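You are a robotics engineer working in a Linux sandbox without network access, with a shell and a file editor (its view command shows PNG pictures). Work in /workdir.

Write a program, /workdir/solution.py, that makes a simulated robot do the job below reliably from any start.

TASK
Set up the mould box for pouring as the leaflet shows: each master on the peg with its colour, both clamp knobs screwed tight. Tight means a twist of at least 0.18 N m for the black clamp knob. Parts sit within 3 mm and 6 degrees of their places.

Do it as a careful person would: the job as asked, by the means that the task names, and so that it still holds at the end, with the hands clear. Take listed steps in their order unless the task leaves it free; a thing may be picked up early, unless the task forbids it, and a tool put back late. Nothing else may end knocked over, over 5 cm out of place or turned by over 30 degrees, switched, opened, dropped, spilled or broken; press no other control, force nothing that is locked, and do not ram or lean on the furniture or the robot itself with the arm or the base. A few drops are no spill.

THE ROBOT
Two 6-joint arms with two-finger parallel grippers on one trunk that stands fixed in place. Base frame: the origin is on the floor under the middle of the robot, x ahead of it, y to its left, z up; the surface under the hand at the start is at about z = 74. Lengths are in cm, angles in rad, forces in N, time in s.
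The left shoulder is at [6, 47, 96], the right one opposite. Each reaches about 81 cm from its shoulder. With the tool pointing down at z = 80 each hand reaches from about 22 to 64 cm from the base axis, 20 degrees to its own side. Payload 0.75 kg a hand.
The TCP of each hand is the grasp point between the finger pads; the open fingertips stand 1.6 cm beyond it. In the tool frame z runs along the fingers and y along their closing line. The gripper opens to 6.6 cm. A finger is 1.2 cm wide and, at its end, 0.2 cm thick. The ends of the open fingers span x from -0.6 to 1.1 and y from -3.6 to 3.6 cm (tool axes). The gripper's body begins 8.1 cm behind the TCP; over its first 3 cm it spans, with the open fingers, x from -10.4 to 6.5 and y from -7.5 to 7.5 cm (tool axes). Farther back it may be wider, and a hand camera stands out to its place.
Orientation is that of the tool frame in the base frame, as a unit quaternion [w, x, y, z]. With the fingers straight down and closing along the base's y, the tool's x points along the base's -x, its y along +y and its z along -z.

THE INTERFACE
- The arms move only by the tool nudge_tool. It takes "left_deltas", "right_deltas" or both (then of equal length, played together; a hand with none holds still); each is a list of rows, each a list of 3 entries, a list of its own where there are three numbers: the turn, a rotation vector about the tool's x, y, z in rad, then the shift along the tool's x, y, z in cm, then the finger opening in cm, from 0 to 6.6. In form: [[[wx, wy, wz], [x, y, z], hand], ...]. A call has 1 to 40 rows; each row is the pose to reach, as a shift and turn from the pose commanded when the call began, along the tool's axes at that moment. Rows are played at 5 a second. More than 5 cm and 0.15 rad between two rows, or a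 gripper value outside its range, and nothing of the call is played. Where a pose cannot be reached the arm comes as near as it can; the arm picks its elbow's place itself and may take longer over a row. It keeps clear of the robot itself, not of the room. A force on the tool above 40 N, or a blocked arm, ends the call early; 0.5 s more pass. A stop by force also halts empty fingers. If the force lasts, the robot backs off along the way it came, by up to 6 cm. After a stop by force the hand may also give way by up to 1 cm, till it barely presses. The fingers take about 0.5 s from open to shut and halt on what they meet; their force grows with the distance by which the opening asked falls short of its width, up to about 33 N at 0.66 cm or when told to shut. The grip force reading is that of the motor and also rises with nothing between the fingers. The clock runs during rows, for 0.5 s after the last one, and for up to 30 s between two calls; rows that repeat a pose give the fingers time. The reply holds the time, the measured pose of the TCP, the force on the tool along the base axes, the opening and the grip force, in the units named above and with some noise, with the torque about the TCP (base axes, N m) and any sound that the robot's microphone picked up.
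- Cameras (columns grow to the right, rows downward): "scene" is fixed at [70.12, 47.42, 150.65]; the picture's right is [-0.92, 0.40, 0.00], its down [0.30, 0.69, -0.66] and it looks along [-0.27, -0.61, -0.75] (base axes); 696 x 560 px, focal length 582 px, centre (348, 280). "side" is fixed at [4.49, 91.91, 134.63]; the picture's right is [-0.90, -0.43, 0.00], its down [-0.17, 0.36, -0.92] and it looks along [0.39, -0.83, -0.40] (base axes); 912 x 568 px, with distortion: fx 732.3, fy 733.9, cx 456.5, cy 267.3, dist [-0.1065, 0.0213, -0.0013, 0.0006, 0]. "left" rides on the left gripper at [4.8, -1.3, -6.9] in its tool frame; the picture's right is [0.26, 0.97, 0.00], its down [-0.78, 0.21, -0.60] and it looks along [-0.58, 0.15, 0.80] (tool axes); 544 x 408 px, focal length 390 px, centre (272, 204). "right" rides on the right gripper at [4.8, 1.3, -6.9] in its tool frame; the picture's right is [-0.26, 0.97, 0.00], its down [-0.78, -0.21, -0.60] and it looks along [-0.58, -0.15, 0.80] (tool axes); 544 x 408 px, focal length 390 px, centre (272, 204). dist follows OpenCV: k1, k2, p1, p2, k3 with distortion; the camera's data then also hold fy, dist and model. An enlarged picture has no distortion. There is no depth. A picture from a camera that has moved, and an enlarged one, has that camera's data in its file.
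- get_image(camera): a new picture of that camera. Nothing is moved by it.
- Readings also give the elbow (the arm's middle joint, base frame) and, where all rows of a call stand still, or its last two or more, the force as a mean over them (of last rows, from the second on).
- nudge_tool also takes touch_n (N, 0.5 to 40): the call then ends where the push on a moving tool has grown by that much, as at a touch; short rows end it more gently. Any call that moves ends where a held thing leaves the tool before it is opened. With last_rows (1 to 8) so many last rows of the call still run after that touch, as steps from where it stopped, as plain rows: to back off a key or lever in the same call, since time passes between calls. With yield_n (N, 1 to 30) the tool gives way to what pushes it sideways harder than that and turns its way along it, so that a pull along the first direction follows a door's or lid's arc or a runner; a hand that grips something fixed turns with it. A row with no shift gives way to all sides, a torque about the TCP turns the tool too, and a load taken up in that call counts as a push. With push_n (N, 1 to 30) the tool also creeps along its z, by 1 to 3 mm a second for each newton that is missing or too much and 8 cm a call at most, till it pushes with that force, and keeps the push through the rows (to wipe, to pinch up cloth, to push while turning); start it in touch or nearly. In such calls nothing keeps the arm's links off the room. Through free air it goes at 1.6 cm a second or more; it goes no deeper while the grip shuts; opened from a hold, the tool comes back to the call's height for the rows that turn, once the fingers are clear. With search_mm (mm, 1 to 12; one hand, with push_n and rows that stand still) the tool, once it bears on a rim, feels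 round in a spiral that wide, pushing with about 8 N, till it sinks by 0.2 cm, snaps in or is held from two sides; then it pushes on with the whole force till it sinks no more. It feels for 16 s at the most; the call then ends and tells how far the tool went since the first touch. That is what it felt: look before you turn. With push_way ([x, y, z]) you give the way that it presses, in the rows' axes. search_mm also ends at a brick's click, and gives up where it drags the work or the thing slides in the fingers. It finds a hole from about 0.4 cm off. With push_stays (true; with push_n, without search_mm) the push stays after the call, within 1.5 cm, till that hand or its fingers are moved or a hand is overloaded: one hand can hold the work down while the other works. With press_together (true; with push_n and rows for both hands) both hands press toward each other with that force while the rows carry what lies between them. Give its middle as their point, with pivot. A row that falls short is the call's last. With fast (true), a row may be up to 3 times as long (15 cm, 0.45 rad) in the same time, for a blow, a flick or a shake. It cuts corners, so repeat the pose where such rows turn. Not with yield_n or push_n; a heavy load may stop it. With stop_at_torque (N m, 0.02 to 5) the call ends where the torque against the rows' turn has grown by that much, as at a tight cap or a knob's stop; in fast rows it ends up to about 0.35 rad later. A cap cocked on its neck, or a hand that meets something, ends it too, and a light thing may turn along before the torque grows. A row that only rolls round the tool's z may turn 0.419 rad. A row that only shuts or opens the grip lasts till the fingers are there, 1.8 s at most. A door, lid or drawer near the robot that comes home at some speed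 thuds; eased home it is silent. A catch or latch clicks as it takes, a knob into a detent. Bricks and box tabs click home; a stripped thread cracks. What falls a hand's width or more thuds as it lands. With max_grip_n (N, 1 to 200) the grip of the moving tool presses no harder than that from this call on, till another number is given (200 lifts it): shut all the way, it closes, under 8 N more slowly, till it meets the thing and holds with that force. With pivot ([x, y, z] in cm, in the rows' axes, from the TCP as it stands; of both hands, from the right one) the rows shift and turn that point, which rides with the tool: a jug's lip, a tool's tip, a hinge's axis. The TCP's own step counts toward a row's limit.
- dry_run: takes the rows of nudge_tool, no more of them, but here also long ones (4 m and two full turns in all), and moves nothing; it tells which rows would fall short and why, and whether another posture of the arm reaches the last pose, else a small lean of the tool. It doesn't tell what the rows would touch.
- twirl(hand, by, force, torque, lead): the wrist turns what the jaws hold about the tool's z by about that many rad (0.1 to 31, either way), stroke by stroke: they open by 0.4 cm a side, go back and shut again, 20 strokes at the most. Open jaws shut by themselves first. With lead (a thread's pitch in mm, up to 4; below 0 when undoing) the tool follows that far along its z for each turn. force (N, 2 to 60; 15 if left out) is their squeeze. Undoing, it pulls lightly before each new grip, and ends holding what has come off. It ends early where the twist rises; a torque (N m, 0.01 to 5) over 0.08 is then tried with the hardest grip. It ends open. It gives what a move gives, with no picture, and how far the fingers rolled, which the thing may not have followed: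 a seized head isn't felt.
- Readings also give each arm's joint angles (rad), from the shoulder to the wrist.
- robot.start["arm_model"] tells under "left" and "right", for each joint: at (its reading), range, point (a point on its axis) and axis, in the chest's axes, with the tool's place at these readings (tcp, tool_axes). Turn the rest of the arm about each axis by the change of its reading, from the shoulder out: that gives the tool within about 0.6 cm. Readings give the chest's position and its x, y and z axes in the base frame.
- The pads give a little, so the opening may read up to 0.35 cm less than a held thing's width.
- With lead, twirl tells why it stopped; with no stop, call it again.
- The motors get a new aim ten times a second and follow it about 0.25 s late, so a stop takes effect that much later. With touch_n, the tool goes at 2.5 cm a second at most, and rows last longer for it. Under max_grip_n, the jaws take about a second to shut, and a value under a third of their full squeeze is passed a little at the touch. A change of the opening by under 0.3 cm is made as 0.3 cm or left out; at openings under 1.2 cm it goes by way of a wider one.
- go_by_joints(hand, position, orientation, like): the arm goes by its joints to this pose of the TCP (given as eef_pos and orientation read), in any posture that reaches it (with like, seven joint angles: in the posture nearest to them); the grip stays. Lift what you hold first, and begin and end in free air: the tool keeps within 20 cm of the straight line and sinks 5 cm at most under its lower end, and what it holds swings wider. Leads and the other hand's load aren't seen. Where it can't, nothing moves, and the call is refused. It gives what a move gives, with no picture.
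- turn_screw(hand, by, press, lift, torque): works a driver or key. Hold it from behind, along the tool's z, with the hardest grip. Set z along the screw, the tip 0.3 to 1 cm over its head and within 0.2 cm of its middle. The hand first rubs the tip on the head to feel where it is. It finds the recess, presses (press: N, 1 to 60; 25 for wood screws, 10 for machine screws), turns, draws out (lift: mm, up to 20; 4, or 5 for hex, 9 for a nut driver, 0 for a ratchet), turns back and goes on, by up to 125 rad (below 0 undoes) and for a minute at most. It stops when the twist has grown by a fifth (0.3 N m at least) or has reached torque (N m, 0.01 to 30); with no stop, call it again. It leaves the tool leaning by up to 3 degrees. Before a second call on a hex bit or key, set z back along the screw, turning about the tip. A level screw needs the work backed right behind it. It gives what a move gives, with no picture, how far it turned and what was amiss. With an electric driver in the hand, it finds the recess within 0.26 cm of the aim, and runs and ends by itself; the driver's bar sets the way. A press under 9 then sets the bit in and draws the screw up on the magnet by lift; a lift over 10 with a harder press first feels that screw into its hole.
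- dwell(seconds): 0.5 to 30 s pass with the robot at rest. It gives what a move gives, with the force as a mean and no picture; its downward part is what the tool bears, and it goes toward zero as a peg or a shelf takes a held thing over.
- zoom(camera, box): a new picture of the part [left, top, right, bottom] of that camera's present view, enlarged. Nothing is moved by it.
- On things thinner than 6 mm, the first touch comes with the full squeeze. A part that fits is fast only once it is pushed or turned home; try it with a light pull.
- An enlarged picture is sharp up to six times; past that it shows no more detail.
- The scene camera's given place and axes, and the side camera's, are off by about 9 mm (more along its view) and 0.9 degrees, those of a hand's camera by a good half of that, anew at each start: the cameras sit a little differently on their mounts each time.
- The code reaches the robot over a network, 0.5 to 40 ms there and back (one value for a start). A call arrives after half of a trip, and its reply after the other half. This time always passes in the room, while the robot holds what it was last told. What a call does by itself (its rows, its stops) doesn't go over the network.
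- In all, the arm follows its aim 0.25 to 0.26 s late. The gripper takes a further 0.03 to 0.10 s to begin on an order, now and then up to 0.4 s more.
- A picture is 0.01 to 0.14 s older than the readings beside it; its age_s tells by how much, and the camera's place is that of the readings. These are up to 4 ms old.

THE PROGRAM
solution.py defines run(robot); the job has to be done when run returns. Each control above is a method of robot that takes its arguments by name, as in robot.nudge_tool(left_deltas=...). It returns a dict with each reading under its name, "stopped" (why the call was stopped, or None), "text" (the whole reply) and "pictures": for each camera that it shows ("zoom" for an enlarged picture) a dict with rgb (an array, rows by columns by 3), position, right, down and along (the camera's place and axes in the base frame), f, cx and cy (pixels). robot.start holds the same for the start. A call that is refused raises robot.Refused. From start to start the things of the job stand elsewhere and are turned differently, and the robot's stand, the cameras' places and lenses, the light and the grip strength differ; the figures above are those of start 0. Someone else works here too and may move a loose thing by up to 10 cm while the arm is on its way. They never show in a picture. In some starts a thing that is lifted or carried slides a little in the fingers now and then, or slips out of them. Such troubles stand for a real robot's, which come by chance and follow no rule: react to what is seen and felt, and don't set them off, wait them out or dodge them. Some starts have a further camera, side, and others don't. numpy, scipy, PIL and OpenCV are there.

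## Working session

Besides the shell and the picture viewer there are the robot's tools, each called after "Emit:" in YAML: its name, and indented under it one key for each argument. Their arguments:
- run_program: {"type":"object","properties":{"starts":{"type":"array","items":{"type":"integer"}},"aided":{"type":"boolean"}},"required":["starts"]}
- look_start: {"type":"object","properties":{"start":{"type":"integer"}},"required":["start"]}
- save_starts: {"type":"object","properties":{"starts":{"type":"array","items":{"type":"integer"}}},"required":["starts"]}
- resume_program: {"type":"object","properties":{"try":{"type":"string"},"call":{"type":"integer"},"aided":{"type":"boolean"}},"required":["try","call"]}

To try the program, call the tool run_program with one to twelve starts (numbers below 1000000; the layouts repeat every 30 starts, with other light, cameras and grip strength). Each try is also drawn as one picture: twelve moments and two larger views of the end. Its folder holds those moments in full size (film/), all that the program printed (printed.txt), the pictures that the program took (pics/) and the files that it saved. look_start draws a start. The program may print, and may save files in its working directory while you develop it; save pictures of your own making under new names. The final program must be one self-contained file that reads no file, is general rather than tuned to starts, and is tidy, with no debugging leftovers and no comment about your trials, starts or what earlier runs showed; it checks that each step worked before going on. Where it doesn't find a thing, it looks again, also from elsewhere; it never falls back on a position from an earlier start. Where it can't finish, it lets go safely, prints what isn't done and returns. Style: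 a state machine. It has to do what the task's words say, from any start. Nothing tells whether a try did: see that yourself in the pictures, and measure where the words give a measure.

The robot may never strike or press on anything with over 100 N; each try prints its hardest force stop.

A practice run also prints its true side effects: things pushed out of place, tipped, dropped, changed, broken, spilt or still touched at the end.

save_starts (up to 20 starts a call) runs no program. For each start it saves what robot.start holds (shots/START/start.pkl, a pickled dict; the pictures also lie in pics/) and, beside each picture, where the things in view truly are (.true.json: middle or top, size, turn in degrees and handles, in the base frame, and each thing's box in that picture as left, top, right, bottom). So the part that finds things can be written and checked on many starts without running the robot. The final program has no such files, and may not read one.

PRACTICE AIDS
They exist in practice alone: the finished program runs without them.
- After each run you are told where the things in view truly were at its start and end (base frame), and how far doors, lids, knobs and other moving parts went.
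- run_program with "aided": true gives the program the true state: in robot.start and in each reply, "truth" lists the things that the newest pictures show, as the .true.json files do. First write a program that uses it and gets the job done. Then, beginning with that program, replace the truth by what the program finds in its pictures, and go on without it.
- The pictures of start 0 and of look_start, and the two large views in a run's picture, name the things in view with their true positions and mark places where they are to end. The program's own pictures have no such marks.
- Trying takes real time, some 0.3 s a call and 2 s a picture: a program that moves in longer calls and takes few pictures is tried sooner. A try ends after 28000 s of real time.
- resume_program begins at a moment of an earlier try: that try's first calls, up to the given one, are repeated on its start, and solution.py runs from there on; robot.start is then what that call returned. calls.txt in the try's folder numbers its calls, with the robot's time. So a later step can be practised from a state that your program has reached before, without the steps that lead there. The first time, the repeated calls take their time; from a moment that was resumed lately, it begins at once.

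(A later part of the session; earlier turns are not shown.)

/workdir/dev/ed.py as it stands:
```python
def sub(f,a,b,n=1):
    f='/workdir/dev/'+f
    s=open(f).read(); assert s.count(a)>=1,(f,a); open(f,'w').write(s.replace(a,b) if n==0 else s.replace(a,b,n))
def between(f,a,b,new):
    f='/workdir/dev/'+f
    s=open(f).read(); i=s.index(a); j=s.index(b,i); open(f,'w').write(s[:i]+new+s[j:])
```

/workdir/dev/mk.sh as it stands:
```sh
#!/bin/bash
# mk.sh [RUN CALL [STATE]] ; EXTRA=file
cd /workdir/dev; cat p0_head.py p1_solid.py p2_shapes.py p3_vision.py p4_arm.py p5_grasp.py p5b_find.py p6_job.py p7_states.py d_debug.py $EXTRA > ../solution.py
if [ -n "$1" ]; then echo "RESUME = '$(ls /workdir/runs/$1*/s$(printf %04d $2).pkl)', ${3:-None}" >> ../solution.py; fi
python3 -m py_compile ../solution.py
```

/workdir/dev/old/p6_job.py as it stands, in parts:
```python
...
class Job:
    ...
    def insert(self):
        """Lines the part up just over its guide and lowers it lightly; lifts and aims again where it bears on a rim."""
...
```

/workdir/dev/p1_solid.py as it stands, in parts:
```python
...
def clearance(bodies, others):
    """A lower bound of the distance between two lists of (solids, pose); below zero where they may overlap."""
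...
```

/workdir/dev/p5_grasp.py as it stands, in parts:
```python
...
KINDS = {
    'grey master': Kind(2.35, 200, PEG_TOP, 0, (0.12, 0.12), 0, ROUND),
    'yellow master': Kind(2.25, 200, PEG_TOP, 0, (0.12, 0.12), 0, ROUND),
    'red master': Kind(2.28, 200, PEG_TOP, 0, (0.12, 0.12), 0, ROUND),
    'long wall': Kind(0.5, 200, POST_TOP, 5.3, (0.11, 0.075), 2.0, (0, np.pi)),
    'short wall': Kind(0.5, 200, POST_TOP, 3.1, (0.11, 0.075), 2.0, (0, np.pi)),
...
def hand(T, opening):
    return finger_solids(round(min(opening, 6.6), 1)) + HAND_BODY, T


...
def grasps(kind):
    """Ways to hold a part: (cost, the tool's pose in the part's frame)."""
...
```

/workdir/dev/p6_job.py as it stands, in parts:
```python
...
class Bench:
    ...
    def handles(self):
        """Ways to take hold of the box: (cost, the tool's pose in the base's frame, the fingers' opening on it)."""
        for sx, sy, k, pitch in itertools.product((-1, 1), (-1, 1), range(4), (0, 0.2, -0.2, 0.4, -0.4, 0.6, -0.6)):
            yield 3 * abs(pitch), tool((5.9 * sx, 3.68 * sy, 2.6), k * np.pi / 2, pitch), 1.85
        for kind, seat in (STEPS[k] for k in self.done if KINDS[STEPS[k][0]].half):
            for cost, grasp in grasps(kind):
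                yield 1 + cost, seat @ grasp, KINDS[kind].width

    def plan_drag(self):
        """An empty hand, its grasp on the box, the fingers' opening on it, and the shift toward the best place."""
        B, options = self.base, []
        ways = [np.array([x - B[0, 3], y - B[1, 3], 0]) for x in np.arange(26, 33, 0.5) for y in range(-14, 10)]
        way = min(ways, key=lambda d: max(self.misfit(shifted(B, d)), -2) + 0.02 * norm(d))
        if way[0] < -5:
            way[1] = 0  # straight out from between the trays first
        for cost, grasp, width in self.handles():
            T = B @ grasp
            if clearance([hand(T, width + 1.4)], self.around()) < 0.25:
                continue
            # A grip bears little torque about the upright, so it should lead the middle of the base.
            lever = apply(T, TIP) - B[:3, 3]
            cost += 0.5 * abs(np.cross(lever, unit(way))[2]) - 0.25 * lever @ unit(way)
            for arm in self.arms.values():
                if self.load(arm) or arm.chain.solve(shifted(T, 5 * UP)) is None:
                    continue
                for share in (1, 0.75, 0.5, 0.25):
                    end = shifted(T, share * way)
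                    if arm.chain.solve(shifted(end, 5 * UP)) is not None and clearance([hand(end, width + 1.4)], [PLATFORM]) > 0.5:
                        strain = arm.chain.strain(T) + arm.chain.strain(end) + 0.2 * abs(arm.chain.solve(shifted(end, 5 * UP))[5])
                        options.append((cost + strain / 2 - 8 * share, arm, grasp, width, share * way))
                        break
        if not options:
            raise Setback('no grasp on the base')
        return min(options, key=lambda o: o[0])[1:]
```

```bash
cd /workdir; python3 - <<'E'
import sys; sys.path.insert(0,'dev')
from ed import *
f='dev/p6_job.py'
sub(f,'''        """Ways to take hold of the box: (cost, the tool's pose in the base's frame, the fingers' opening on it)."""
''','''        """Ways to take hold of the box: (cost, the tool's pose in the base's frame, the opening, what is in the way)."""
        around = self.around()
''')
sub(f,"k * np.pi / 2, pitch), 1.85\n","k * np.pi / 2, pitch), 1.85, around\n")
sub(f,'''            for cost, grasp in grasps(kind):
                yield 1 + cost, seat @ grasp, KINDS[kind].width
''','''            others = [(solids, T) for solids, T in around if not np.allclose(T, self.base @ seat)]
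            for cost, grasp in grasps(kind):
                yield 1 + cost, seat @ grasp, KINDS[kind].width, others
''')
sub(f,"for cost, grasp, width in self.handles():","for cost, grasp, width, others in self.handles():")
sub(f,"if clearance([hand(T, width + 1.4)], self.around()) < 0.25:","if clearance([hand(T, width + 1.4)], others) < 0.25:")
E
./dev/mk.sh; time timeout 550 python3 dev/g9.py 0 1 3 5 7 10 15 19 21 26 2>&1 | cut -c1-330
```

```text
start 0 [ 50.5 -12.7 -41. ] r p0 lat1.1 [ 30.  -12.7] 12.0 | l p0 lat-2.0 [30.  3.] -1.6 | 
lo x0.0 p12 l7 st58.4 r0.0; PULL lo x0.0 p24 l7 st58.8 r0.0; sh x0.0 p0 l0 st55.4 r1.5; sh x-1.3 p12 l0 st57.3 r0.0; cr x0.0 p0 l0 st56.1 r0.0; Traceback (most recent call last):
  File "/workdir/dev/g9.py", line 14, in <module>
    if k==8: drags()
             ~~~~~^^
  File "/workdir/dev/g9.py", line 9, in drags
    t0=time.time(); a,g,w,way=J.plan_drag(); lever=apply(J.base@g,TIP)-J.base[:3,3]; J.base=shifted(J.base,way)
                              ~~~~~~~~~~~^^
  File "<string>", line 333, in plan_drag
Setback: no grasp on the baseTraceback (most recent call last):
  File "<stdin>", line 4, in <module>
  File "/workdir/dev/ed.py", line 3, in sub
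    s=open(f).read(); assert s.count(a)>=1,(f,a); open(f,'w').write(s.replace(a,b) if n==0 else s.replace(a,b,n))
      ~~~~^^^
FileNotFoundError: [Errno 2] No such file or directory: '/workdir/dev/dev/p6_job.py'

real	0m10.771s
user	0m10.856s
sys	0m0.087s
```

```bash
cd /workdir; cat dev/ed.py; python3 - <<'E'
import sys; sys.path.insert(0,'dev')
from ed import *
f='p6_job.py'
sub(f,'''        """Ways to take hold of the box: (cost, the tool's pose in the base's frame, the fingers' opening on it)."""
''','''        """Ways to take hold of the box: (cost, the tool's pose in the base's frame, the opening, what is in the way)."""
        around = self.around()
''')
sub(f,"k * np.pi / 2, pitch), 1.85\n","k * np.pi / 2, pitch), 1.85, around\n")
sub(f,'''            for cost, grasp in grasps(kind):
                yield 1 + cost, seat @ grasp, KINDS[kind].width
''','''            others = [(solids, T) for solids, T in around if not np.allclose(T, self.base @ seat)]
            for cost, grasp in grasps(kind):
                yield 1 + cost, seat @ grasp, KINDS[kind].width, others
''')
sub(f,"for cost, grasp, width in self.handles():","for cost, grasp, width, others in self.handles():")
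sub(f,"if clearance([hand(T, width + 1.4)], self.around()) < 0.25:","if clearance([hand(T, width + 1.4)], others) < 0.25:")
E
./dev/mk.sh; time timeout 550 python3 dev/g9.py 0 1 3 5 7 10 15 19 21 26 2>&1 | cut -c1-330
```

```text
def sub(f,a,b,n=1):
    f='/workdir/dev/'+f
    s=open(f).read(); assert s.count(a)>=1,(f,a); open(f,'w').write(s.replace(a,b) if n==0 else s.replace(a,b,n))
def between(f,a,b,new):
    f='/workdir/dev/'+f
    s=open(f).read(); i=s.index(a); j=s.index(b,i); open(f,'w').write(s[:i]+new+s[j:])
start 0 [ 50.5 -12.7 -41. ] r p0 lat1.1 [ 30.  -12.7] 12.0 | l p0 lat-2.0 [30.  3.] -1.6 | 
lo x0.0 p12 l7 st58.4 r0.0; PULL lo x0.0 p24 l7 st58.8 r0.0; sh x0.0 p0 l0 st55.4 r1.5; sh x-1.3 p12 l0 st57.3 r0.0; cr x0.0 p0 l0 st56.1 r0.0; l p6 lat-0.0 [30. -1.] -1.9 | 
start 1 [ 50.9  -9.  -84. ] r p0 lat-6.3 [29. -9.] 8.6 | l p0 lat-3.5 [27.5  2. ] -2.1 | 
lo x0.0 p12 l4 st57.7 r0.0; PULL lo x0.0 p12 l7 st58.2 r0.0; sh x0.0 p0 l0 st52.9 r1.5; sh x0.0 p12 l0 st55.6 r2.0; cr x0.0 p0 l0 st56.9 r0.0; r p6 lat-0.0 [26. -4.] -2.1 | 
start 3 [55.7 -2.4 27. ] l p23 lat0.6 [36.4 -2.4] 4.6 | l p0 lat0.6 [30.  -2.4] 1.1 | l p0 lat3.6 [30.  1.] -1.8 | 
lo x0.0 p12 l0 st57.5 r0.0; lo x0.0 p24 l7 st58.5 r0.0; sh x0.0 p0 l0 st53.5 r1.5; sh x0.0 p0 l0 st57.9 r1.5; cr x0.0 p0 l0 st57.9 r0.0; r p6 lat-0.0 [30. -6.] -1.8 | 
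start 5 [ 54.7   2.1 141. ] r p23 lat0.9 [36.2  2.1] 4.3 | r p0 lat0.9 [30.   2.1] -1.1 | 
lo x0.0 p0 l0 st57.6 r0.0; lo x0.0 p12 l7 st58.2 r0.0; sh x0.0 p0 l0 st51.8 r1.5; sh x0.0 p0 l0 st55.5 r1.5; cr x-0.2 p12 l0 st57.3 r0.0; l p6 lat-0.0 [30.  0.] -1.8 | 
start 7 [ 54.2  -4.4 -77. ] r p0 lat-6.6 [29.  -4.4] 4.5 | r p0 lat-3.2 [27.  2.] -2.1 | 
lo x0.0 p0 l4 st57.7 r0.0; lo x0.0 p24 l7 st58.6 r0.0; sh x0.0 p0 l0 st53.5 r1.5; sh x0.0 p0 l0 st57.9 r1.5; cr x-0.2 p12 l0 st56.7 r0.0; r p6 lat-0.1 [27. -4.] -2.2 | 
start 10 [ 50.1 -15.1 -56. ] r p0 lat2.8 [ 29.5 -15.1] 14.5 | r p23 lat-0.2 [29.5  3. ] -1.8 | 
lo x0.0 p12 l7 st58.4 r0.0; PULL lo x0.0 p24 l7 st58.8 r0.0; sh x0.0 p0 l0 st55.4 r1.5; sh x-1.3 p12 l0 st57.3 r0.0; cr x0.0 p0 l0 st57.4 r0.0; l p6 lat0.0 [29.5 -3. ] -2.3 | 
start 15 [ 56.5  -3.9 124. ] r p23 lat2.8 [36.2 -3.9] 7.6 | l p0 lat2.8 [29.5 -3.9] 4.3 | l p0 lat-0.2 [29.5  3. ] -1.8 | 
lo x0.0 p0 l4 st57.7 r0.0; lo x0.0 p24 l7 st58.6 r0.0; sh x0.0 p0 l0 st53.5 r1.5; sh x0.0 p0 l0 st57.9 r1.5; cr x-0.1 p6 l0 st56.8 r0.0; l p6 lat0.0 [29.5 -3. ] -2.3 | 
start 19 [56.6  4.7 79. ] l p11 lat6.5 [29.5  4.7] -0.3 | 
lo x0.0 p0 l0 st56.4 r0.0; lo x0.0 p0 l7 st58.2 r0.0; sh x0.0 p0 l0 st50.6 r1.5; sh x0.0 p0 l0 st53.5 r1.5; cr x-0.2 p12 l0 st57.7 r0.0; l p6 lat-0.1 [26.5 -5. ] -2.0 | 
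start 21 [ 57.4  -5.2 -94. ] r p11 lat-5.6 [29.  -5.2] 4.7 | l p0 lat-0.3 [26.  1.] -2.2 | 
lo x0.0 p0 l4 st57.7 r0.0; lo x0.0 p24 l7 st58.4 r0.0; sh x0.0 p0 l0 st53.5 r1.5; sh x0.0 p0 l0 st57.9 r1.5; cr x-0.1 p6 l0 st56.8 r0.0; l p6 lat-0.1 [26. -5.] -2.5 | 
start 26 [ 48.6   6.8 104. ] l p0 lat4.8 [29.   6.8] 1.4 | r p0 lat2.1 [29.  3.] -2.1 | 
lo x0.0 p0 l0 st56.3 r0.0; lo x0.0 p0 l7 st58.1 r0.0; sh x0.0 p0 l0 st50.6 r1.5; sh x0.0 p0 l0 st53.5 r1.5; cr x-0.2 p12 l0 st58.4 r0.0; r p6 lat-0.0 [28. -4.] -2.0 | 
real	1m45.503s
user	1m45.448s
sys	0m0.136s
```

Emit:
run_program:
  starts: [60,61,45,46]
  aided: true

```text
start 60: the program ran to its end; ended at 1139 s after 864 calls; force stops 0; side effects: none; picture: runs/033_start60/film.png
truly, at the start (base frame, cm): mould box base middle [50.5, -12.7, 78.4], turned -41.0 degrees; grey nozzle master middle [48.0, 5.8, 76.1], turned -90.0 degrees; red nose master middle [48.0, 18.2, 76.2], turned -90.0 degrees; yellow tank master middle [48.0, 12.0, 76.2], turned -90.0 degrees; long mould wall middle [66.0, 15.5, 77.0], turned -90.0 degrees; short mould wall middle [55.5, 17.5, 77.0], turned -90.0 degrees; long mould wall middle [61.0, 15.5, 77.0], turned -90.0 degrees; short mould wall middle [55.5, 7.5, 77.0], turned -90.0 degrees; green clamp cross middle [61.7, -43.3, 75.7], turned -83.0 degrees; orange pouring cup middle [48.0, -38.8, 76.3], turned -83.0 degrees; black clamp knob middle [48.8, -45.6, 75.2], turned -83.0 degrees; black clamp knob middle [49.6, -51.8, 75.2], turned -83.0 degrees; cream mould tray middle [56.0, 12.0, 74.7], turned -90.0 degrees; grey mould tray middle [54.7, -44.1, 74.8], turned -83.0 degrees; blue t-shirt middle [53.7, 40.8, 78.6], its own corners (two of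 the hem, then the upper outer ends) [[54.3, 43.5, 78.6], [44.5, 39.6, 74.1], [52.2, 43.3, 74.1], [60.3, 29.2, 74.1]], the middle of its top edge [52.7, 37.7, 74.7], 12% lying open
truly, at the end (base frame, cm): mould box base middle [27.9, -4.9, 78.4], turned -36.0 degrees; grey nozzle master middle [25.2, -2.9, 77.1], turned 144.0 degrees; red nose master middle [28.0, -4.9, 77.2], turned -110.0 degrees; yellow tank master middle [30.7, -6.9, 77.2], turned 9.0 degrees; long mould wall middle [25.6, -8.0, 78.0], turned -36.0 degrees; short mould wall middle [32.8, -8.5, 78.0], turned 54.0 degrees; long mould wall middle [30.2, -1.8, 78.0], turned 144.0 degrees; short mould wall middle [23.1, -1.3, 78.0], turned -127.0 degrees; green clamp cross middle [27.9, -5.0, 81.0], turned -36.0 degrees; orange pouring cup middle [27.9, -4.9, 82.1], turned -31.0 degrees; black clamp knob middle [34.7, -9.9, 82.2], turned -180.0 degrees; black clamp knob middle [21.2, 0.1, 82.2], turned -176.0 degrees; blue t-shirt middle [53.7, 40.8, 78.6], its own corners (two of the hem, then the upper outer ends) [[54.3, 43.5, 78.6], [44.5, 39.6, 74.1], [52.2, 43.3, 74.1], [60.3, 29.2, 74.1]], the middle of its top edge [52.7, 37.7, 74.7], 12% lying open; grey mould tray middle [54.6, -44.2, 74.8], turned -83.0 degrees; cream mould tray middle [53.8, 13.3, 74.7], turned -84.0 degrees; yellow duster middle [49.3, -67.6, 75.6], its own corners [[53.8, -64.3, 74.1], [60.3, -73.0, 74.1], [39.9, -63.6, 74.5], [38.1, -60.3, 75.1]], 24% lying open
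Setback: a bad grip on the knob
Setback: stopped in row 1 (right hand): the arm was blocked (hand on the robot's body); the commanded pose is now the measured one
The mould box is set up.

start 61: the program ran to its end; ended at 976 s after 790 calls; force stops 0; side effects: none; picture: runs/033_start61/film.png
truly, at the start (base frame, cm): mould box base middle [50.9, -9.0, 78.4], turned -85.0 degrees; grey nozzle master middle [48.0, 10.8, 76.1], turned -90.0 degrees; red nose master middle [48.0, 23.2, 76.2], turned -90.0 degrees; yellow tank master middle [48.0, 17.0, 76.2], turned -90.0 degrees; long mould wall middle [66.0, 20.5, 77.0], turned -90.0 degrees; short mould wall middle [55.5, 22.5, 77.0], turned -90.0 degrees; long mould wall middle [61.0, 20.5, 77.0], turned -90.0 degrees; short mould wall middle [55.5, 12.5, 77.0], turned -90.0 degrees; green clamp cross middle [61.3, -34.8, 75.7], turned -83.0 degrees; orange pouring cup middle [47.6, -30.5, 76.3], turned -83.0 degrees; black clamp knob middle [48.5, -37.3, 75.2], turned -83.0 degrees; black clamp knob middle [49.3, -43.4, 75.2], turned -83.0 degrees; cream mould tray middle [56.0, 17.0, 74.7], turned -90.0 degrees; grey mould tray middle [54.3, -35.7, 74.8], turned -83.0 degrees
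truly, at the end (base frame, cm): mould box base middle [28.7, -6.8, 78.4], turned -123.0 degrees; grey nozzle master middle [30.5, -4.0, 77.1], turned -77.0 degrees; red nose master middle [28.6, -6.8, 77.2], turned -167.0 degrees; yellow tank master middle [26.8, -9.7, 77.2], turned -93.0 degrees; long mould wall middle [25.5, -4.8, 78.0], turned -123.0 degrees; short mould wall middle [25.4, -11.9, 78.0], turned -33.0 degrees; long mould wall middle [31.8, -8.8, 78.0], turned -123.0 degrees; short mould wall middle [31.8, -1.8, 78.0], turned -33.0 degrees; green clamp cross middle [28.7, -6.9, 81.0], turned 57.0 degrees; orange pouring cup middle [28.7, -6.8, 82.1], turned -25.0 degrees; black clamp knob middle [24.1, -13.9, 82.2], turned -180.0 degrees; black clamp knob middle [33.2, 0.3, 82.2], turned 34.0 degrees; blue t-shirt middle [53.7, 45.8, 78.6], its own corners (two of the hem, then the upper outer ends) [[54.3, 48.5, 78.6], [44.5, 44.6, 74.1], [52.2, 48.3, 74.1], [60.3, 34.2, 74.1]], the middle of its top edge [52.7, 42.7, 74.7], 12% lying open; grey mould tray middle [54.1, -35.9, 74.8], turned -82.0 degrees; cream mould tray middle [53.1, 17.5, 74.7], turned -85.0 degrees; yellow duster middle [49.3, -62.6, 75.6], its own corners [[53.8, -59.3, 74.1], [60.3, -68.0, 74.1], [39.9, -58.6, 74.5], [38.1, -55.3, 75.1]], 24% lying open
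Setback: stopped in row 17 (right hand): the held thing left the tool; the commanded pose is now the measured one
The mould box is set up.

start 45: the program ran to its end; ended at 1078 s after 898 calls; force stops 0; side effects: none; picture: runs/033_start45/film.png
truly, at the start (base frame, cm): mould box base middle [56.5, -3.9, 78.4], turned 123.0 degrees; grey nozzle master middle [48.0, 15.8, 76.1], turned -90.0 degrees; red nose master middle [48.0, 28.2, 76.2], turned -90.0 degrees; yellow tank master middle [48.0, 22.0, 76.2], turned -90.0 degrees; long mould wall middle [66.0, 25.5, 77.0], turned -90.0 degrees; short mould wall middle [55.5, 27.5, 77.0], turned -90.0 degrees; long mould wall middle [61.0, 25.5, 77.0], turned -90.0 degrees; short mould wall middle [55.5, 17.5, 77.0], turned -90.0 degrees; green clamp cross middle [61.5, -29.4, 75.7], turned -84.0 degrees; orange pouring cup middle [48.0, -24.7, 76.3], turned -84.0 degrees; black clamp knob middle [48.6, -31.5, 75.2], turned -84.0 degrees; black clamp knob middle [49.3, -37.7, 75.2], turned -84.0 degrees; grey mould tray middle [54.5, -30.1, 74.8], turned -84.0 degrees; cream mould tray middle [56.0, 22.0, 74.7], turned -90.0 degrees
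truly, at the end (base frame, cm): mould box base middle [30.1, -1.1, 78.4], turned 132.0 degrees; grey nozzle master middle [32.4, -3.6, 77.1], turned -4.0 degrees; red nose master middle [30.1, -1.1, 77.2], turned -109.0 degrees; yellow tank master middle [27.8, 1.4, 77.2], turned -94.0 degrees; long mould wall middle [32.9, 1.5, 78.0], turned 132.0 degrees; short mould wall middle [26.1, 3.4, 78.0], turned -138.0 degrees; long mould wall middle [27.2, -3.6, 78.0], turned -48.0 degrees; short mould wall middle [34.1, -5.5, 78.0], turned -138.0 degrees; green clamp cross middle [30.1, -1.2, 81.0], turned -48.0 degrees; orange pouring cup middle [30.0, -1.2, 82.1], turned -28.0 degrees; black clamp knob middle [24.4, 5.2, 82.2], turned -126.0 degrees; black clamp knob middle [35.7, -7.3, 82.2], turned 127.0 degrees; grey mould tray middle [54.4, -30.2, 74.8], turned -84.0 degrees; blue t-shirt middle [53.7, 50.8, 78.6], its own corners (two of the hem, then the upper outer ends) [[54.3, 53.5, 78.6], [44.5, 49.6, 74.1], [52.2, 53.3, 74.1], [60.3, 39.2, 74.1]], the middle of its top edge [52.7, 47.7, 74.7], 12% lying open; cream mould tray middle [52.4, 22.3, 74.7], turned -88.0 degrees; yellow duster middle [49.3, -57.6, 75.6], its own corners [[53.8, -54.3, 74.1], [60.3, -63.0, 74.1], [39.9, -53.6, 74.5], [38.1, -50.3, 75.1]], 24% lying open
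Setback: stopped in row 7 (right hand): the held thing left the tool; the commanded pose is now the measured one
Setback: the base is not where it was
Setback: stopped in row 7 (right hand): the held thing left the tool; the commanded pose is now the measured one
Setback: the grey master does not go in
The mould box is set up.

start 46: the program ran to its end; ended at 1137 s after 945 calls; force stops 0; side effects: none; picture: runs/033_start46/film.png
truly, at the start (base frame, cm): mould box base middle [52.5, -8.2, 78.4], turned -41.0 degrees; grey nozzle master middle [48.0, 10.8, 76.1], turned -90.0 degrees; red nose master middle [48.0, 23.2, 76.2], turned -90.0 degrees; yellow tank master middle [48.0, 17.0, 76.2], turned -90.0 degrees; long mould wall middle [66.0, 20.5, 77.0], turned -90.0 degrees; short mould wall middle [55.5, 22.5, 77.0], turned -90.0 degrees; long mould wall middle [61.0, 20.5, 77.0], turned -90.0 degrees; short mould wall middle [55.5, 12.5, 77.0], turned -90.0 degrees; green clamp cross middle [61.0, -37.3, 75.7], turned -90.0 degrees; orange pouring cup middle [48.0, -31.4, 76.3], turned -90.0 degrees; black clamp knob middle [48.0, -38.2, 75.2], turned -90.0 degrees; black clamp knob middle [48.1, -44.4, 75.2], turned -90.0 degrees; cream mould tray middle [56.0, 17.0, 74.7], turned -90.0 degrees; grey mould tray middle [54.0, -37.4, 74.8], turned -90.0 degrees
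truly, at the end (base frame, cm): mould box base middle [30.0, -2.6, 78.4], turned -58.0 degrees; grey nozzle master middle [28.2, 0.3, 77.1], turned 167.0 degrees; red nose master middle [30.0, -2.6, 77.2], turned -118.0 degrees; yellow tank master middle [31.8, -5.5, 77.2], turned -33.0 degrees; long mould wall middle [26.8, -4.5, 78.0], turned -58.0 degrees; short mould wall middle [26.8, 2.5, 78.0], turned -148.0 degrees; long mould wall middle [33.2, -0.5, 78.0], turned 122.0 degrees; short mould wall middle [33.2, -7.7, 78.0], turned -148.0 degrees; green clamp cross middle [30.0, -2.7, 81.0], turned -59.0 degrees; orange pouring cup middle [30.1, -2.7, 82.1], turned -28.0 degrees; black clamp knob middle [25.6, 4.6, 82.2], turned 153.0 degrees; black clamp knob middle [34.4, -9.7, 82.2], turned -105.0 degrees; blue t-shirt middle [53.7, 45.8, 78.6], its own corners (two of the hem, then the upper outer ends) [[54.2, 48.5, 78.6], [44.5, 44.6, 74.1], [52.1, 48.4, 74.1], [60.2, 34.3, 74.1]], the middle of its top edge [52.7, 42.7, 74.7], 12% lying open; grey mould tray middle [54.0, -37.4, 74.8], turned -90.0 degrees; cream mould tray middle [55.1, 17.1, 74.7], turned -90.0 degrees; yellow duster middle [49.3, -62.6, 75.6], its own corners [[53.8, -59.2, 74.1], [60.3, -67.9, 74.1], [39.9, -58.6, 74.5], [38.1, -55.3, 75.1]], 24% lying open
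Setback: stopped in row 16 (right hand): the held thing left the tool; the commanded pose is now the measured one
Setback: the short wall does not go in
The mould box is set up.
```

View /workdir/runs/033_start60/film.png

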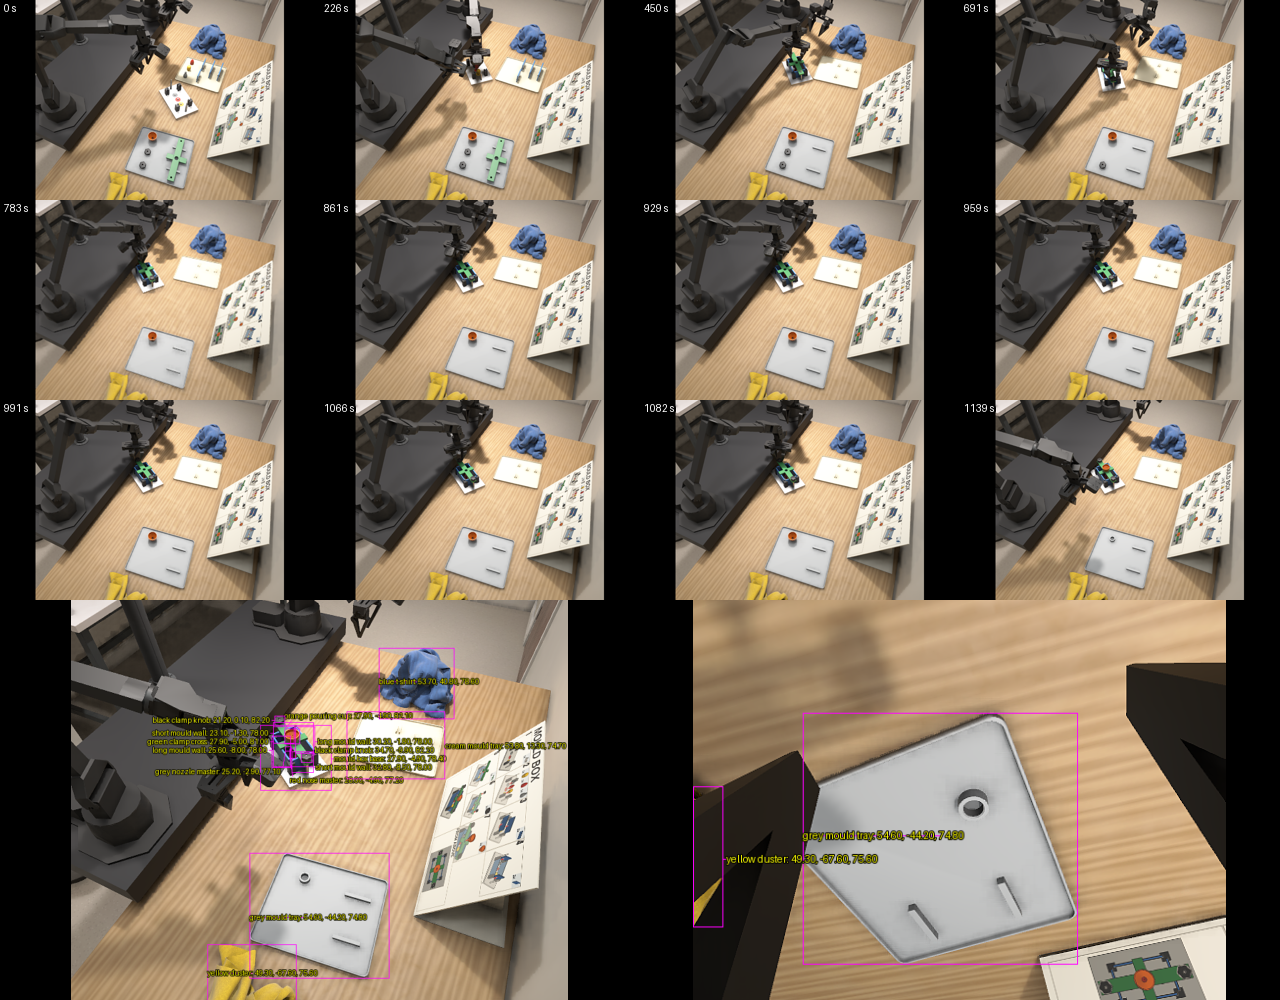

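```bash
cd /workdir; cat l; for s in 60 61 45 46; do echo "--- $s"; grep -E "SETBACK|STOPPED|TEXT|drag |dragged|handle width|wrung" runs/033_start$s/log.txt | cut -c1-170 | head -48; done
```

```text
#!/bin/bash
# l RUN [from-time [to-time]] [grep -v pattern]
cat /workdir/runs/$1*/log.txt | awk -v a=${2:-0} -v b=${3:-99999} '$1>=a && $1<=b' | sed 's/  */ /g;s/\[ /[/g;s/ \]/]/g;s/np.float64//g;s/array//g' | grep -v "${4:-^$}" | cut -c1-${W:-200}
--- 60
   9.2 drag right [ 51.16 -15.04 -40.75] 24.942 tip [-5.9  -3.68  2.6 ] -1.0 by [-21.16   0.     0.  ]
  18.4 handle width 1.89 [ 0.03 -0.06 -0.62 -0.46  0.33  0.14]
  22.6 dragged [ 0.77 -1.03 -1.3  -1.41  0.15 -1.61] [5.9, 3.0, -1.1]
  23.8 dragged [-0.03 -0.46 -1.08 -1.51  0.41 -0.67] [1.9, -3.1, -1.0]
  29.7 drag left [ 31.47 -13.05 -49.64] 13.282 tip [-5.9   3.68  2.6 ] -1.0 by [-1.97 16.05  0.  ]
  42.2 handle width 1.89 [-0.18 -0.02 -0.25  0.35  0.16 -0.16]
  45.6 dragged [-0.45 -0.67 -0.22 -0.69 -0.32 -1.55] [2.7, -7.4, -0.5]
  46.6 dragged [-0.41 -0.2  -0.2  -0.01 -0.17 -1.34] [2.0, -6.9, 0.2]
  54.0 drag left [ 27.12   2.63 -46.2 ] 0.788 tip [5.9  3.68 2.6 ] -1.0 by [2.88 0.37 0.  ]
  62.5 handle width 1.89 [-0.04  0.09 -0.36  0.26  0.07 -0.04]
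  63.7 dragged [-2.   -0.67 -0.61  0.99  1.27 -1.78] [-7.4, 5.3, -1.5]
  64.9 dragged [-0.94 -0.69 -0.6   0.27  0.87 -1.79] [-8.7, 5.1, 0.9]
  66.0 dragged [ 0.35  0.13 -0.59  0.35  0.66  0.94] [-2.7, -0.1, -8.3]
 289.1 dragged [ 0.63  0.74  0.01  0.03 -0.18  1.88] [7.9, -1.6, -1.6]
 290.0 dragged [ 0.55  0.77  0.01 -0.04 -0.42  1.8 ] [9.3, -2.4, -0.5]
 291.1 dragged [ 0.37  0.85  0.01  0.12 -0.25  1.64] [9.6, -1.7, -1.3]
 447.7 drag left [ 31.36   3.55 -46.22] 2.77 tip [ 0.08 -0.07  4.94] -0.995 by [-1.36 -5.55  0.  ]
 463.1 handle width 5.08 [-0.17  0.   -0.3   0.08  0.25 -0.2 ]
 464.6 dragged [ 1.54  1.59 -0.33  1.42  0.17  0.94] [-3.4, 15.3, 5.2]
 465.8 dragged [ 1.29  0.74 -0.32  1.34  0.27  1.58] [-0.5, 13.8, 4.3]
 467.1 dragged [ 0.86  0.14 -0.24  0.97 -0.21  0.63] [1.9, 8.7, 2.3]
 674.5 STOPPED nudge_tool stopped in row 21 (right hand): the torque grew by the amount asked; the commanded pose is now the measured one
 691.3 wrung 0.40 rod [ 0.27 -0.16  2.01] w 2.79 twist -0.017 roll -0.922 turned 41.679 true [ 0. 84.] [ 29.6  -3.3 -53. ]
 702.8 wrung 0.40 rod [ 0.39 -0.08  2.04] w 2.7 twist 0.054 roll -0.638 turned 41.679 true [ 0. 82.] [ 29.5  -3.3 -53. ]
 710.1 wrung 0.39 rod [0.37 0.03 2.13] w 2.76 twist 0.014 roll -0.483 turned 41.679 true [ 0. 81.] [ 29.5  -3.4 -53. ]
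 754.1 SETBACK a bad grip on the knob
 793.1 STOPPED nudge_tool stopped in row 15 (right hand): the torque grew by the amount asked; the commanded pose is now the measured one
 945.8 STOPPED nudge_tool stopped in row 16 (right hand): the torque grew by the amount asked; the commanded pose is now the measured one
 959.2 wrung 0.07 rod [ 0.15 -0.2   1.89] w 2.76 twist -0.039 roll -0.755 turned 37.516 true [   0. -109.] [ 26.7  -4.7 -36. ]
 965.1 TEXT right hand out of reach, approached as far as the arm can: row 1 (row 1: the arm would meet the robot's body; short by 0.6 cm and 0.017 rad)
 965.9 TEXT right hand out of reach, approached as far as the arm can: row 1 (row 1: the arm would meet the robot's body; short by 0.7 cm and 0.017 rad)
 970.9 STOPPED nudge_tool stopped in row 7 (right hand): the torque grew by the amount asked; the commanded pose is now the measured one
 990.6 wrung 0.39 rod [ 0.27 -0.01  1.97] w 2.7 twist -0.007 roll -0.796 turned 39.516 true [   0. -161.] [ 26.6  -4.7 -35. ]
 996.0 TEXT right hand out of reach, approached as far as the arm can: row 1 (row 1: the arm would meet the robot's body; short by 0.4 cm and 0.035 rad)
 996.8 TEXT right hand out of reach, approached as far as the arm can: row 1 (row 1: the arm would meet the robot's body; short by 0.6 cm and 0.017 rad)
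 997.6 TEXT right hand out of reach, approached as far as the arm can: row 1 (row 1: the arm would meet the robot's body; short by 0.6 cm and 0.017 rad)
1004.5 wrung 0.38 rod [0.39 0.18 2.03] w 2.7 twist -0.11 roll -0.727 turned 39.516 true [   0. -163.] [ 26.6  -4.6 -36. ]
1006.4 STOPPED nudge_tool stopped in row 1 (right hand): the arm was blocked (hand on the robot's body); the commanded pose is now the measured one
1006.4 TEXT right hand out of reach, approached as far as the arm can: row 1 (row 1: the arm would meet the robot's body; short by 0.0 cm and 0.122 rad)
1006.4 SETBACK stopped in row 1 (right hand): the arm was blocked (hand on the robot's body); the commanded pose is now the measured one
1017.1 drag left [ 27.55  -4.45 -34.58] 0.687 tip [ 0.08 -0.07  4.94] -0.995 by [2.45 0.45 0.  ]
1029.4 handle width 5.05 [-0.16  0.1  -0.5   0.56  0.17 -0.17]
1030.6 dragged [-2.45 -0.47 -0.51  1.36  0.87 -0.14] [-11.6, 11.3, 4.4]
1031.9 dragged [-1.18 -0.72 -0.44  0.73  1.19 -0.75] [-9.6, 4.6, 1.8]
1033.3 dragged [-1.19 -0.73 -0.45  0.43  0.98 -0.65] [-6.1, -8.5, 2.0]
1056.1 STOPPED nudge_tool stopped in row 2 (right hand): the torque grew by the amount asked; the commanded pose is now the measured one
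1065.6 wrung 0.41 rod [0.31 0.   1.97] w 2.73 twist -0.041 roll -1.195 turned 41.516 true [   0. -168.] [ 27.9  -5.  -36. ]
1075.8 wrung 0.39 rod [ 0.28 -0.06  2.13] w 2.7 twist -0.048 roll -0.657 turned 41.516 true [   0. -169.] [ 27.9  -5.  -36. ]
--- 61
   9.7 drag right [ 49.48  -9.79 -89.62] 18.74 tip [ 5.9  -3.68  2.6 ] -1.0 by [-20.48   0.     0.  ]
  19.7 handle width 1.88 [ 0.16  0.   -0.25  0.19  0.27  0.33]
  23.6 STOPPED nudge_tool stopped in row 17 (right hand): the held thing left the tool; the commanded pose is now the measured one
  23.6 SETBACK stopped in row 17 (right hand): the held thing left the tool; the commanded pose is now the measured one
  29.9 drag right [ 36.11 -10.8  -88.52] 12.915 tip [-5.9  -3.68  2.6 ] -1.0 by [-8.11  0.    0.  ]
  39.9 handle width 1.88 [ 0.09  0.16 -0.46 -0.16  0.03 -0.21]
  41.8 dragged [ 1.62 -0.92 -0.87 -0.64 -0.72  2.39] [10.1, 6.6, -4.6]
  43.0 dragged [ 0.67 -0.72 -0.79 -1.31 -0.59  0.28] [8.1, 3.1, -1.8]
  44.1 dragged [-0.8   0.05 -0.72 -1.4  -0.07  0.26] [1.1, -4.4, -1.6]
  51.2 drag left [  30.15  -11.92 -119.85] 9.79 tip [-5.9  -3.68  2.6 ] -1.0 by [-0.15 12.92  0.  ]
  61.6 handle width 1.88 [-0.08  0.11 -0.91  0.46  0.36 -0.04]
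  64.4 dragged [-1.06 -0.36 -1.03  0.77  0.87 -1.38] [1.3, -7.3, -1.6]
  65.3 dragged [-0.32  0.26 -1.01  0.89  0.85 -0.55] [-1.8, -1.5, -2.7]
 288.7 dragged [ 0.34 -0.01 -0.02 -0.15 -0.57  0.52] [8.2, -3.1, -2.1]
 444.1 drag right [  30.21    1.2  -121.06] 5.271 tip [-0.08  0.07  4.94] -0.995 by [-0.71 -8.2   0.  ]
 458.1 handle width 4.98 [ 0.05  0.09  0.07  0.15 -0.19  0.02]
 460.0 dragged [-0.56  0.83  0.11  0.9  -0.41  0.99] [3.1, 11.5, -2.4]
 460.9 dragged [-0.58  0.47  0.1   0.9  -0.4   0.9 ] [1.7, 11.5, -3.6]
 461.9 dragged [-0.59  0.39  0.09  0.79 -0.41  0.89] [0.6, 11.5, -2.5]
 654.6 STOPPED nudge_tool stopped in row 4 (right hand): the torque grew by the amount asked; the commanded pose is now the measured one
 673.4 wrung 0.38 rod [ 0.41 -0.1   1.98] w 2.72 twist -0.027 roll -0.85 turned 41.087 true [  0. 159.] [  28.6   -6.5 -121. ]
 684.5 wrung 0.40 rod [ 0.48 -0.06  2.08] w 2.72 twist -0.038 roll -0.761 turned 41.087 true [  0. 155.] [  28.6   -6.5 -121. ]
 699.0 wrung 0.39 rod [ 0.47 -0.09  2.06] w 2.72 twist -0.069 roll -0.205 turned 41.087 true [  0. 153.] [  28.6   -6.5 -121. ]
 889.0 STOPPED nudge_tool stopped in row 25 (right hand): the torque grew by the amount asked; the commanded pose is now the measured one
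 906.0 wrung 0.39 rod [ 0.04 -0.07  1.85] w 2.72 twist 0.007 roll -0.827 turned 41.931 true [ 0. 39.] [  28.6   -6.7 -122. ]
 914.2 wrung 0.38 rod [0.12 0.05 1.99] w 2.72 twist 0.002 roll -0.805 turned 41.931 true [ 0. 38.] [  28.7   -6.8 -123. ]
 924.0 wrung 0.38 rod [ 0.15 -0.04  2.06] w 2.72 twist -0.002 roll -0.285 turned 41.931 true [ 0. 37.] [  28.7   -6.8 -123. ]
--- 45
   9.4 drag right [ 55.77  -2.94 119.57] 22.606 tip [5.9  3.68 2.6 ] -0.921 by [-20.08   0.     0.  ]
  18.5 handle width 1.9 [-0.09 -0.05 -0.42 -0.35  0.39  0.31]
  20.9 STOPPED nudge_tool stopped in row 7 (right hand): the held thing left the tool; the commanded pose is now the measured one
  20.9 SETBACK stopped in row 7 (right hand): the held thing left the tool; the commanded pose is now the measured one
  28.0 drag right [ 47.77  -3.87 124.26] 15.032 tip [5.9  3.68 2.6 ] -1.0 by [-18.27   0.     0.  ]
  35.9 SETBACK the base is not where it was
  48.3 drag right [ 54.09  -4.36 127.51] 21.607 tip [5.9  3.68 2.6 ] -0.98 by [-18.44   0.     0.  ]
  55.8 handle width 1.9 [-0.09 -0.01 -1.04 -0.38  0.52  0.18]
  58.1 STOPPED nudge_tool stopped in row 7 (right hand): the held thing left the tool; the commanded pose is now the measured one
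  58.1 SETBACK stopped in row 7 (right hand): the held thing left the tool; the commanded pose is now the measured one
  65.1 drag right [ 45.95  -4.77 127.9 ] 13.758 tip [5.9  3.68 2.6 ] -1.0 by [-16.45   0.     0.  ]
  69.1 drag right [ 52.36  -5.44 129.06] 19.984 tip [5.9  3.68 2.6 ] -0.98 by [-22.86   0.     0.  ]
  78.4 handle width 1.9 [ 0.07  0.09 -0.33 -0.03  0.27 -0.03]
  83.0 dragged [ 2.18 -0.99 -0.87 -0.36 -0.38 -3.31] [7.7, 3.1, 0.0]
  84.3 dragged [ 0.8  -0.51 -0.78 -0.81 -0.86 -0.91] [4.9, -2.1, -6.5]
  85.5 dragged [-0.38 -0.13 -0.63 -1.14 -0.3   0.42] [1.4, -4.2, -5.5]
  93.2 drag left [ 29.4   -6.19 126.31] 6.29 tip [ 5.9  -3.68  2.6 ] -1.0 by [0.1  9.19 0.  ]
 105.8 handle width 1.87 [-0.03  0.07 -0.62  0.6   0.23  0.06]
 108.0 dragged [-0.88 -0.36 -1.17  0.77  0.96 -0.82] [2.7, -8.0, -6.5]
 108.9 dragged [-0.55  0.07 -1.15  1.05  0.92 -1.59] [0.0, -5.8, -5.7]
 245.9 SETBACK the grey master does not go in
 382.6 dragged [ 0.14  0.17 -0.05 -0.07  0.03  0.16] [6.8, -3.2, -0.6]
 528.1 drag left [ 30.82   1.86 127.53] 1.808 tip [-0.08  0.07  4.94] -0.995 by [-0.82 -3.86  0.  ]
 541.4 handle width 4.96 [-0.08 -0.08  0.1  -0.2   0.05  0.02]
 542.7 dragged [1.1  0.96 0.12 0.83 0.06 1.21] [-2.9, 12.4, 6.0]
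 543.8 dragged [ 1.08  0.52  0.08  0.89 -0.19  0.89] [-2.3, 15.6, 5.1]
 544.9 dragged [ 1.08  0.55  0.08  0.89 -0.19  0.89] [2.5, 8.6, 8.2]
 732.7 STOPPED nudge_tool stopped in row 37 (right hand): the torque grew by the amount asked; the commanded pose is now the measured one
 760.4 wrung 0.38 rod [ 0.2  -0.4   1.85] w 2.75 twist 0.015 roll -0.442 turned 38.18 true [   0. -136.] [ 30.  -1. 133.]
 777.6 wrung 0.40 rod [ 0.24 -0.15  2.15] w 2.75 twist 0.006 roll -0.426 turned 38.18 true [   0. -137.] [ 29.9  -1.  133. ]
 787.8 wrung 0.39 rod [0.45 0.21 2.12] w 2.75 twist -0.007 roll -0.389 turned 38.18 true [   0.1 -139. ] [ 30.   -0.9 133. ]
 984.7 STOPPED nudge_tool stopped in row 21 (right hand): the torque grew by the amount asked; the commanded pose is now the measured one
1009.5 wrung 0.38 rod [ 0.06 -0.35  2.06] w 2.72 twist 0.008 roll -0.473 turned 41.691 true [ 0. 42.] [ 30.1  -1.  133. ]
1025.4 wrung 0.38 rod [-0.05 -0.07  2.06] w 2.72 twist 0.012 roll -0.441 turned 41.691 true [ 0. 41.] [ 30.1  -1.1 132. ]
1033.7 wrung 0.41 rod [ 0.37 -0.02  2.11] w 2.72 twist 0.023 roll -0.417 turned 41.691 true [ 0. 40.] [ 30.1  -1.1 132. ]
--- 46
   9.5 drag right [ 52.75  -8.33 -41.97] 20.832 tip [-5.9  -3.68  2.6 ] -1.0 by [-22.75   0.     0.  ]
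  18.9 handle width 1.9 [-0.1   0.02 -0.62 -0.59  0.49 -0.16]
  23.0 STOPPED nudge_tool stopped in row 16 (right hand): the held thing left the tool; the commanded pose is now the measured one
  23.0 SETBACK stopped in row 16 (right hand): the held thing left the tool; the commanded pose is now the measured one
  28.8 drag left [ 33.5   -8.61 -42.5 ] 10.034 tip [-5.9   3.68  2.6 ] -1.0 by [-3.5  11.61  0.  ]
  33.6 drag right [ 39.36  -8.51 -47.75] 13.04 tip [-5.9  -3.68  2.6 ] -1.0 by [-9.86  0.    0.  ]
  46.4 handle width 1.9 [-0.1  -0.06 -0.31 -0.29  0.11 -0.01]
  48.7 dragged [ 1.02 -0.86 -0.92 -1.35  0.13 -1.97] [4.7, 3.4, -2.1]
  49.6 dragged [ 0.16 -0.47 -0.8  -1.31  0.39 -0.77] [2.8, -0.7, -2.2]
  55.4 drag left [ 29.98  -8.86 -58.59] 9.082 tip [-5.9   3.68  2.6 ] -1.0 by [-0.98 11.86  0.  ]
  67.1 handle width 1.9 [-0.07  0.02 -0.6   0.36  0.15  0.08]
  69.6 dragged [-0.46 -0.44 -0.85  0.59  0.5   0.89] [2.4, -7.4, -7.5]
  70.5 dragged [-0.16 -0.11 -0.84  0.44  0.53 -0.13] [3.0, -7.0, -8.5]
 431.0 SETBACK the short wall does not go in
 544.0 drag left [ 29.47   2.13 -54.71] 1.916 tip [ 0.08 -0.07  4.94] -0.995 by [ 0.03 -5.13  0.  ]
 558.7 handle width 4.98 [-0.11 -0.04 -0.12 -0.29  0.05 -0.06]
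 560.2 dragged [ 0.96  1.28 -0.12  1.34  0.11  0.39] [-6.1, 17.8, 6.7]
 561.4 dragged [ 0.95  0.75 -0.13  1.6   0.24  0.8 ] [-4.5, 20.7, 8.7]
 562.5 dragged [ 0.92  0.31 -0.11  1.13 -0.07  0.81] [-1.5, 17.0, 6.1]
 627.2 STOPPED nudge_tool stopped in row 32 (right hand): the torque grew by the amount asked; the commanded pose is now the measured one
 786.4 STOPPED nudge_tool stopped in row 21 (right hand): the torque grew by the amount asked; the commanded pose is now the measured one
 806.1 wrung 0.38 rod [ 0.14 -0.44  1.97] w 2.72 twist -0.006 roll -0.639 turned 39.922 true [   0. -180.] [ 30.1  -2.9 -57. ]
 819.3 wrung 0.38 rod [0.68 0.08 2.23] w 2.71 twist 0.009 roll -0.621 turned 39.922 true [  0. 178.] [ 30.2  -2.9 -57. ]
 828.0 wrung 0.39 rod [ 0.25 -0.09  2.01] w 2.75 twist 0.042 roll -0.512 turned 39.922 true [  0. 178.] [ 30.1  -2.9 -57. ]
 887.3 STOPPED nudge_tool stopped in row 29 (right hand): the torque grew by the amount asked; the commanded pose is now the measured one
 951.5 STOPPED nudge_tool stopped in row 37 (right hand): the torque grew by the amount asked; the commanded pose is now the measured one
 964.2 wrung 0.07 rod [ 0.44 -0.    2.11] w 2.78 twist -0.019 roll -0.745 turned 19.214 true [   0.3 -156. ] [ 30.1  -2.8 -58. ]
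1038.0 STOPPED nudge_tool stopped in row 25 (right hand): the torque grew by the amount asked; the commanded pose is now the measured one
1058.8 wrung 0.40 rod [ 0.32 -0.13  2.23] w 2.72 twist -0.03 roll -0.682 turned 38.98 true [   0. -176.] [ 30.   -2.6 -58. ]
1070.2 wrung 0.39 rod [ 0.61 -0.05  2.16] w 2.71 twist 0.008 roll -0.661 turned 38.98 true [   0. -177.] [ 30.   -2.6 -58. ]
1088.2 wrung 0.38 rod [ 0.49 -0.09  2.06] w 2.71 twist 0.018 roll -0.101 turned 38.98 true [   0. -179.] [ 30.   -2.6 -58. ]
```

```bash
cd /workdir; W=175 ./l 033_start60 712 800 'base 0\|base 1' | head -70
```

```text
 712.3 == tick_off call 551 cpu 101 v148
 712.3 == next_step call 551 cpu 101 v148
 712.3 == pick call 551 cpu 101 v148
 712.3 plan knob right tip [0. 0. 0.35] way [0. 0. -1.] lean 0.0 45.492
 716.7 see knob 0.877 57 [-0.33 0.15 0.24 -0.05 -0.01 -1.53]
 718.5 see knob 0.672 116 [0.05 -0. -0.05 -0.07 0.08 -0.13]
 723.0 at grasp [-0.01 -0.06 -0.12 0.09 -0.2 -0.2] width 2.79
 725.5 in hand 2.79 0.915 106 [-0.09 0. -0.01 0.04 -0.03 -0.12]
 725.5 == carry call 561 cpu 103 v151
 725.5 seat [-8.45 0. 6. 0. 0. 30.] 0.0
 725.5 watch [0.14 0.17 0.17 0.19 0.16 0.19]
 735.9 == insert call 566 cpu 104 v152
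 735.9 measure knob [0.76 0.94] [-0. -0. -0.04 -0.01 -0.05 0.33]
 735.9 SEEN [0.07 -0.21 2.29 -0.66 -1.37 -0.43] depth [-0.89 -0.89] true [0.08 -0.23 2.2 -0. -0. -121.]
 740.2 trim 3 [-0.09 0.21 0. 0.]
 741.6 PECK knob 0 [0. 0.] [0.01 0.02 1.58 -0.15 0.02 0.06] -> [-0.01 -0. 0.63 -0.73 -0.04 0.04] [-2.3, -4.2, 8.1]
 741.6 measure knob [0.76 0.94] [0. -0.01 -0.07 -0.11 -0.06 -1.23]
 741.6 SEEN [0. 0.04 0.56 -0.67 0.08 -1.36] depth [0.84 0.84] true [0.01 -0.05 0.6 -0. -0. -121.]
 741.6 == seat_part call 577 cpu 107 v158
 741.6 home [0. 0.04 0.56 -0.67 0.08 -1.36] [-2.3, -4.2, 8.1]
 741.6 == screw call 577 cpu 107 v158
 754.1 SETBACK a bad grip on the knob
 754.1 == recover call 585 cpu 109 v159
 768.9 == bring_base call 590 cpu 109 v159
 768.9 == resume call 590 cpu 109 v159
 768.9 == revisit call 590 cpu 109 v159
 768.9 watch [0.1 0.12 0.11 0.13 0.13 0.14 0.13]
 777.2 == screw call 592 cpu 109 v159
 793.1 STOPPED nudge_tool stopped in row 15 (right hand): the torque grew by the amount asked; the commanded pose is now the measured one
 793.1 turned rod [0.7 -0.48 1.8] w 2.67 twist -0.09 roll -1.105 turned 2.0 true [0.6 119.] [27.3 -4.5 -39.]
```

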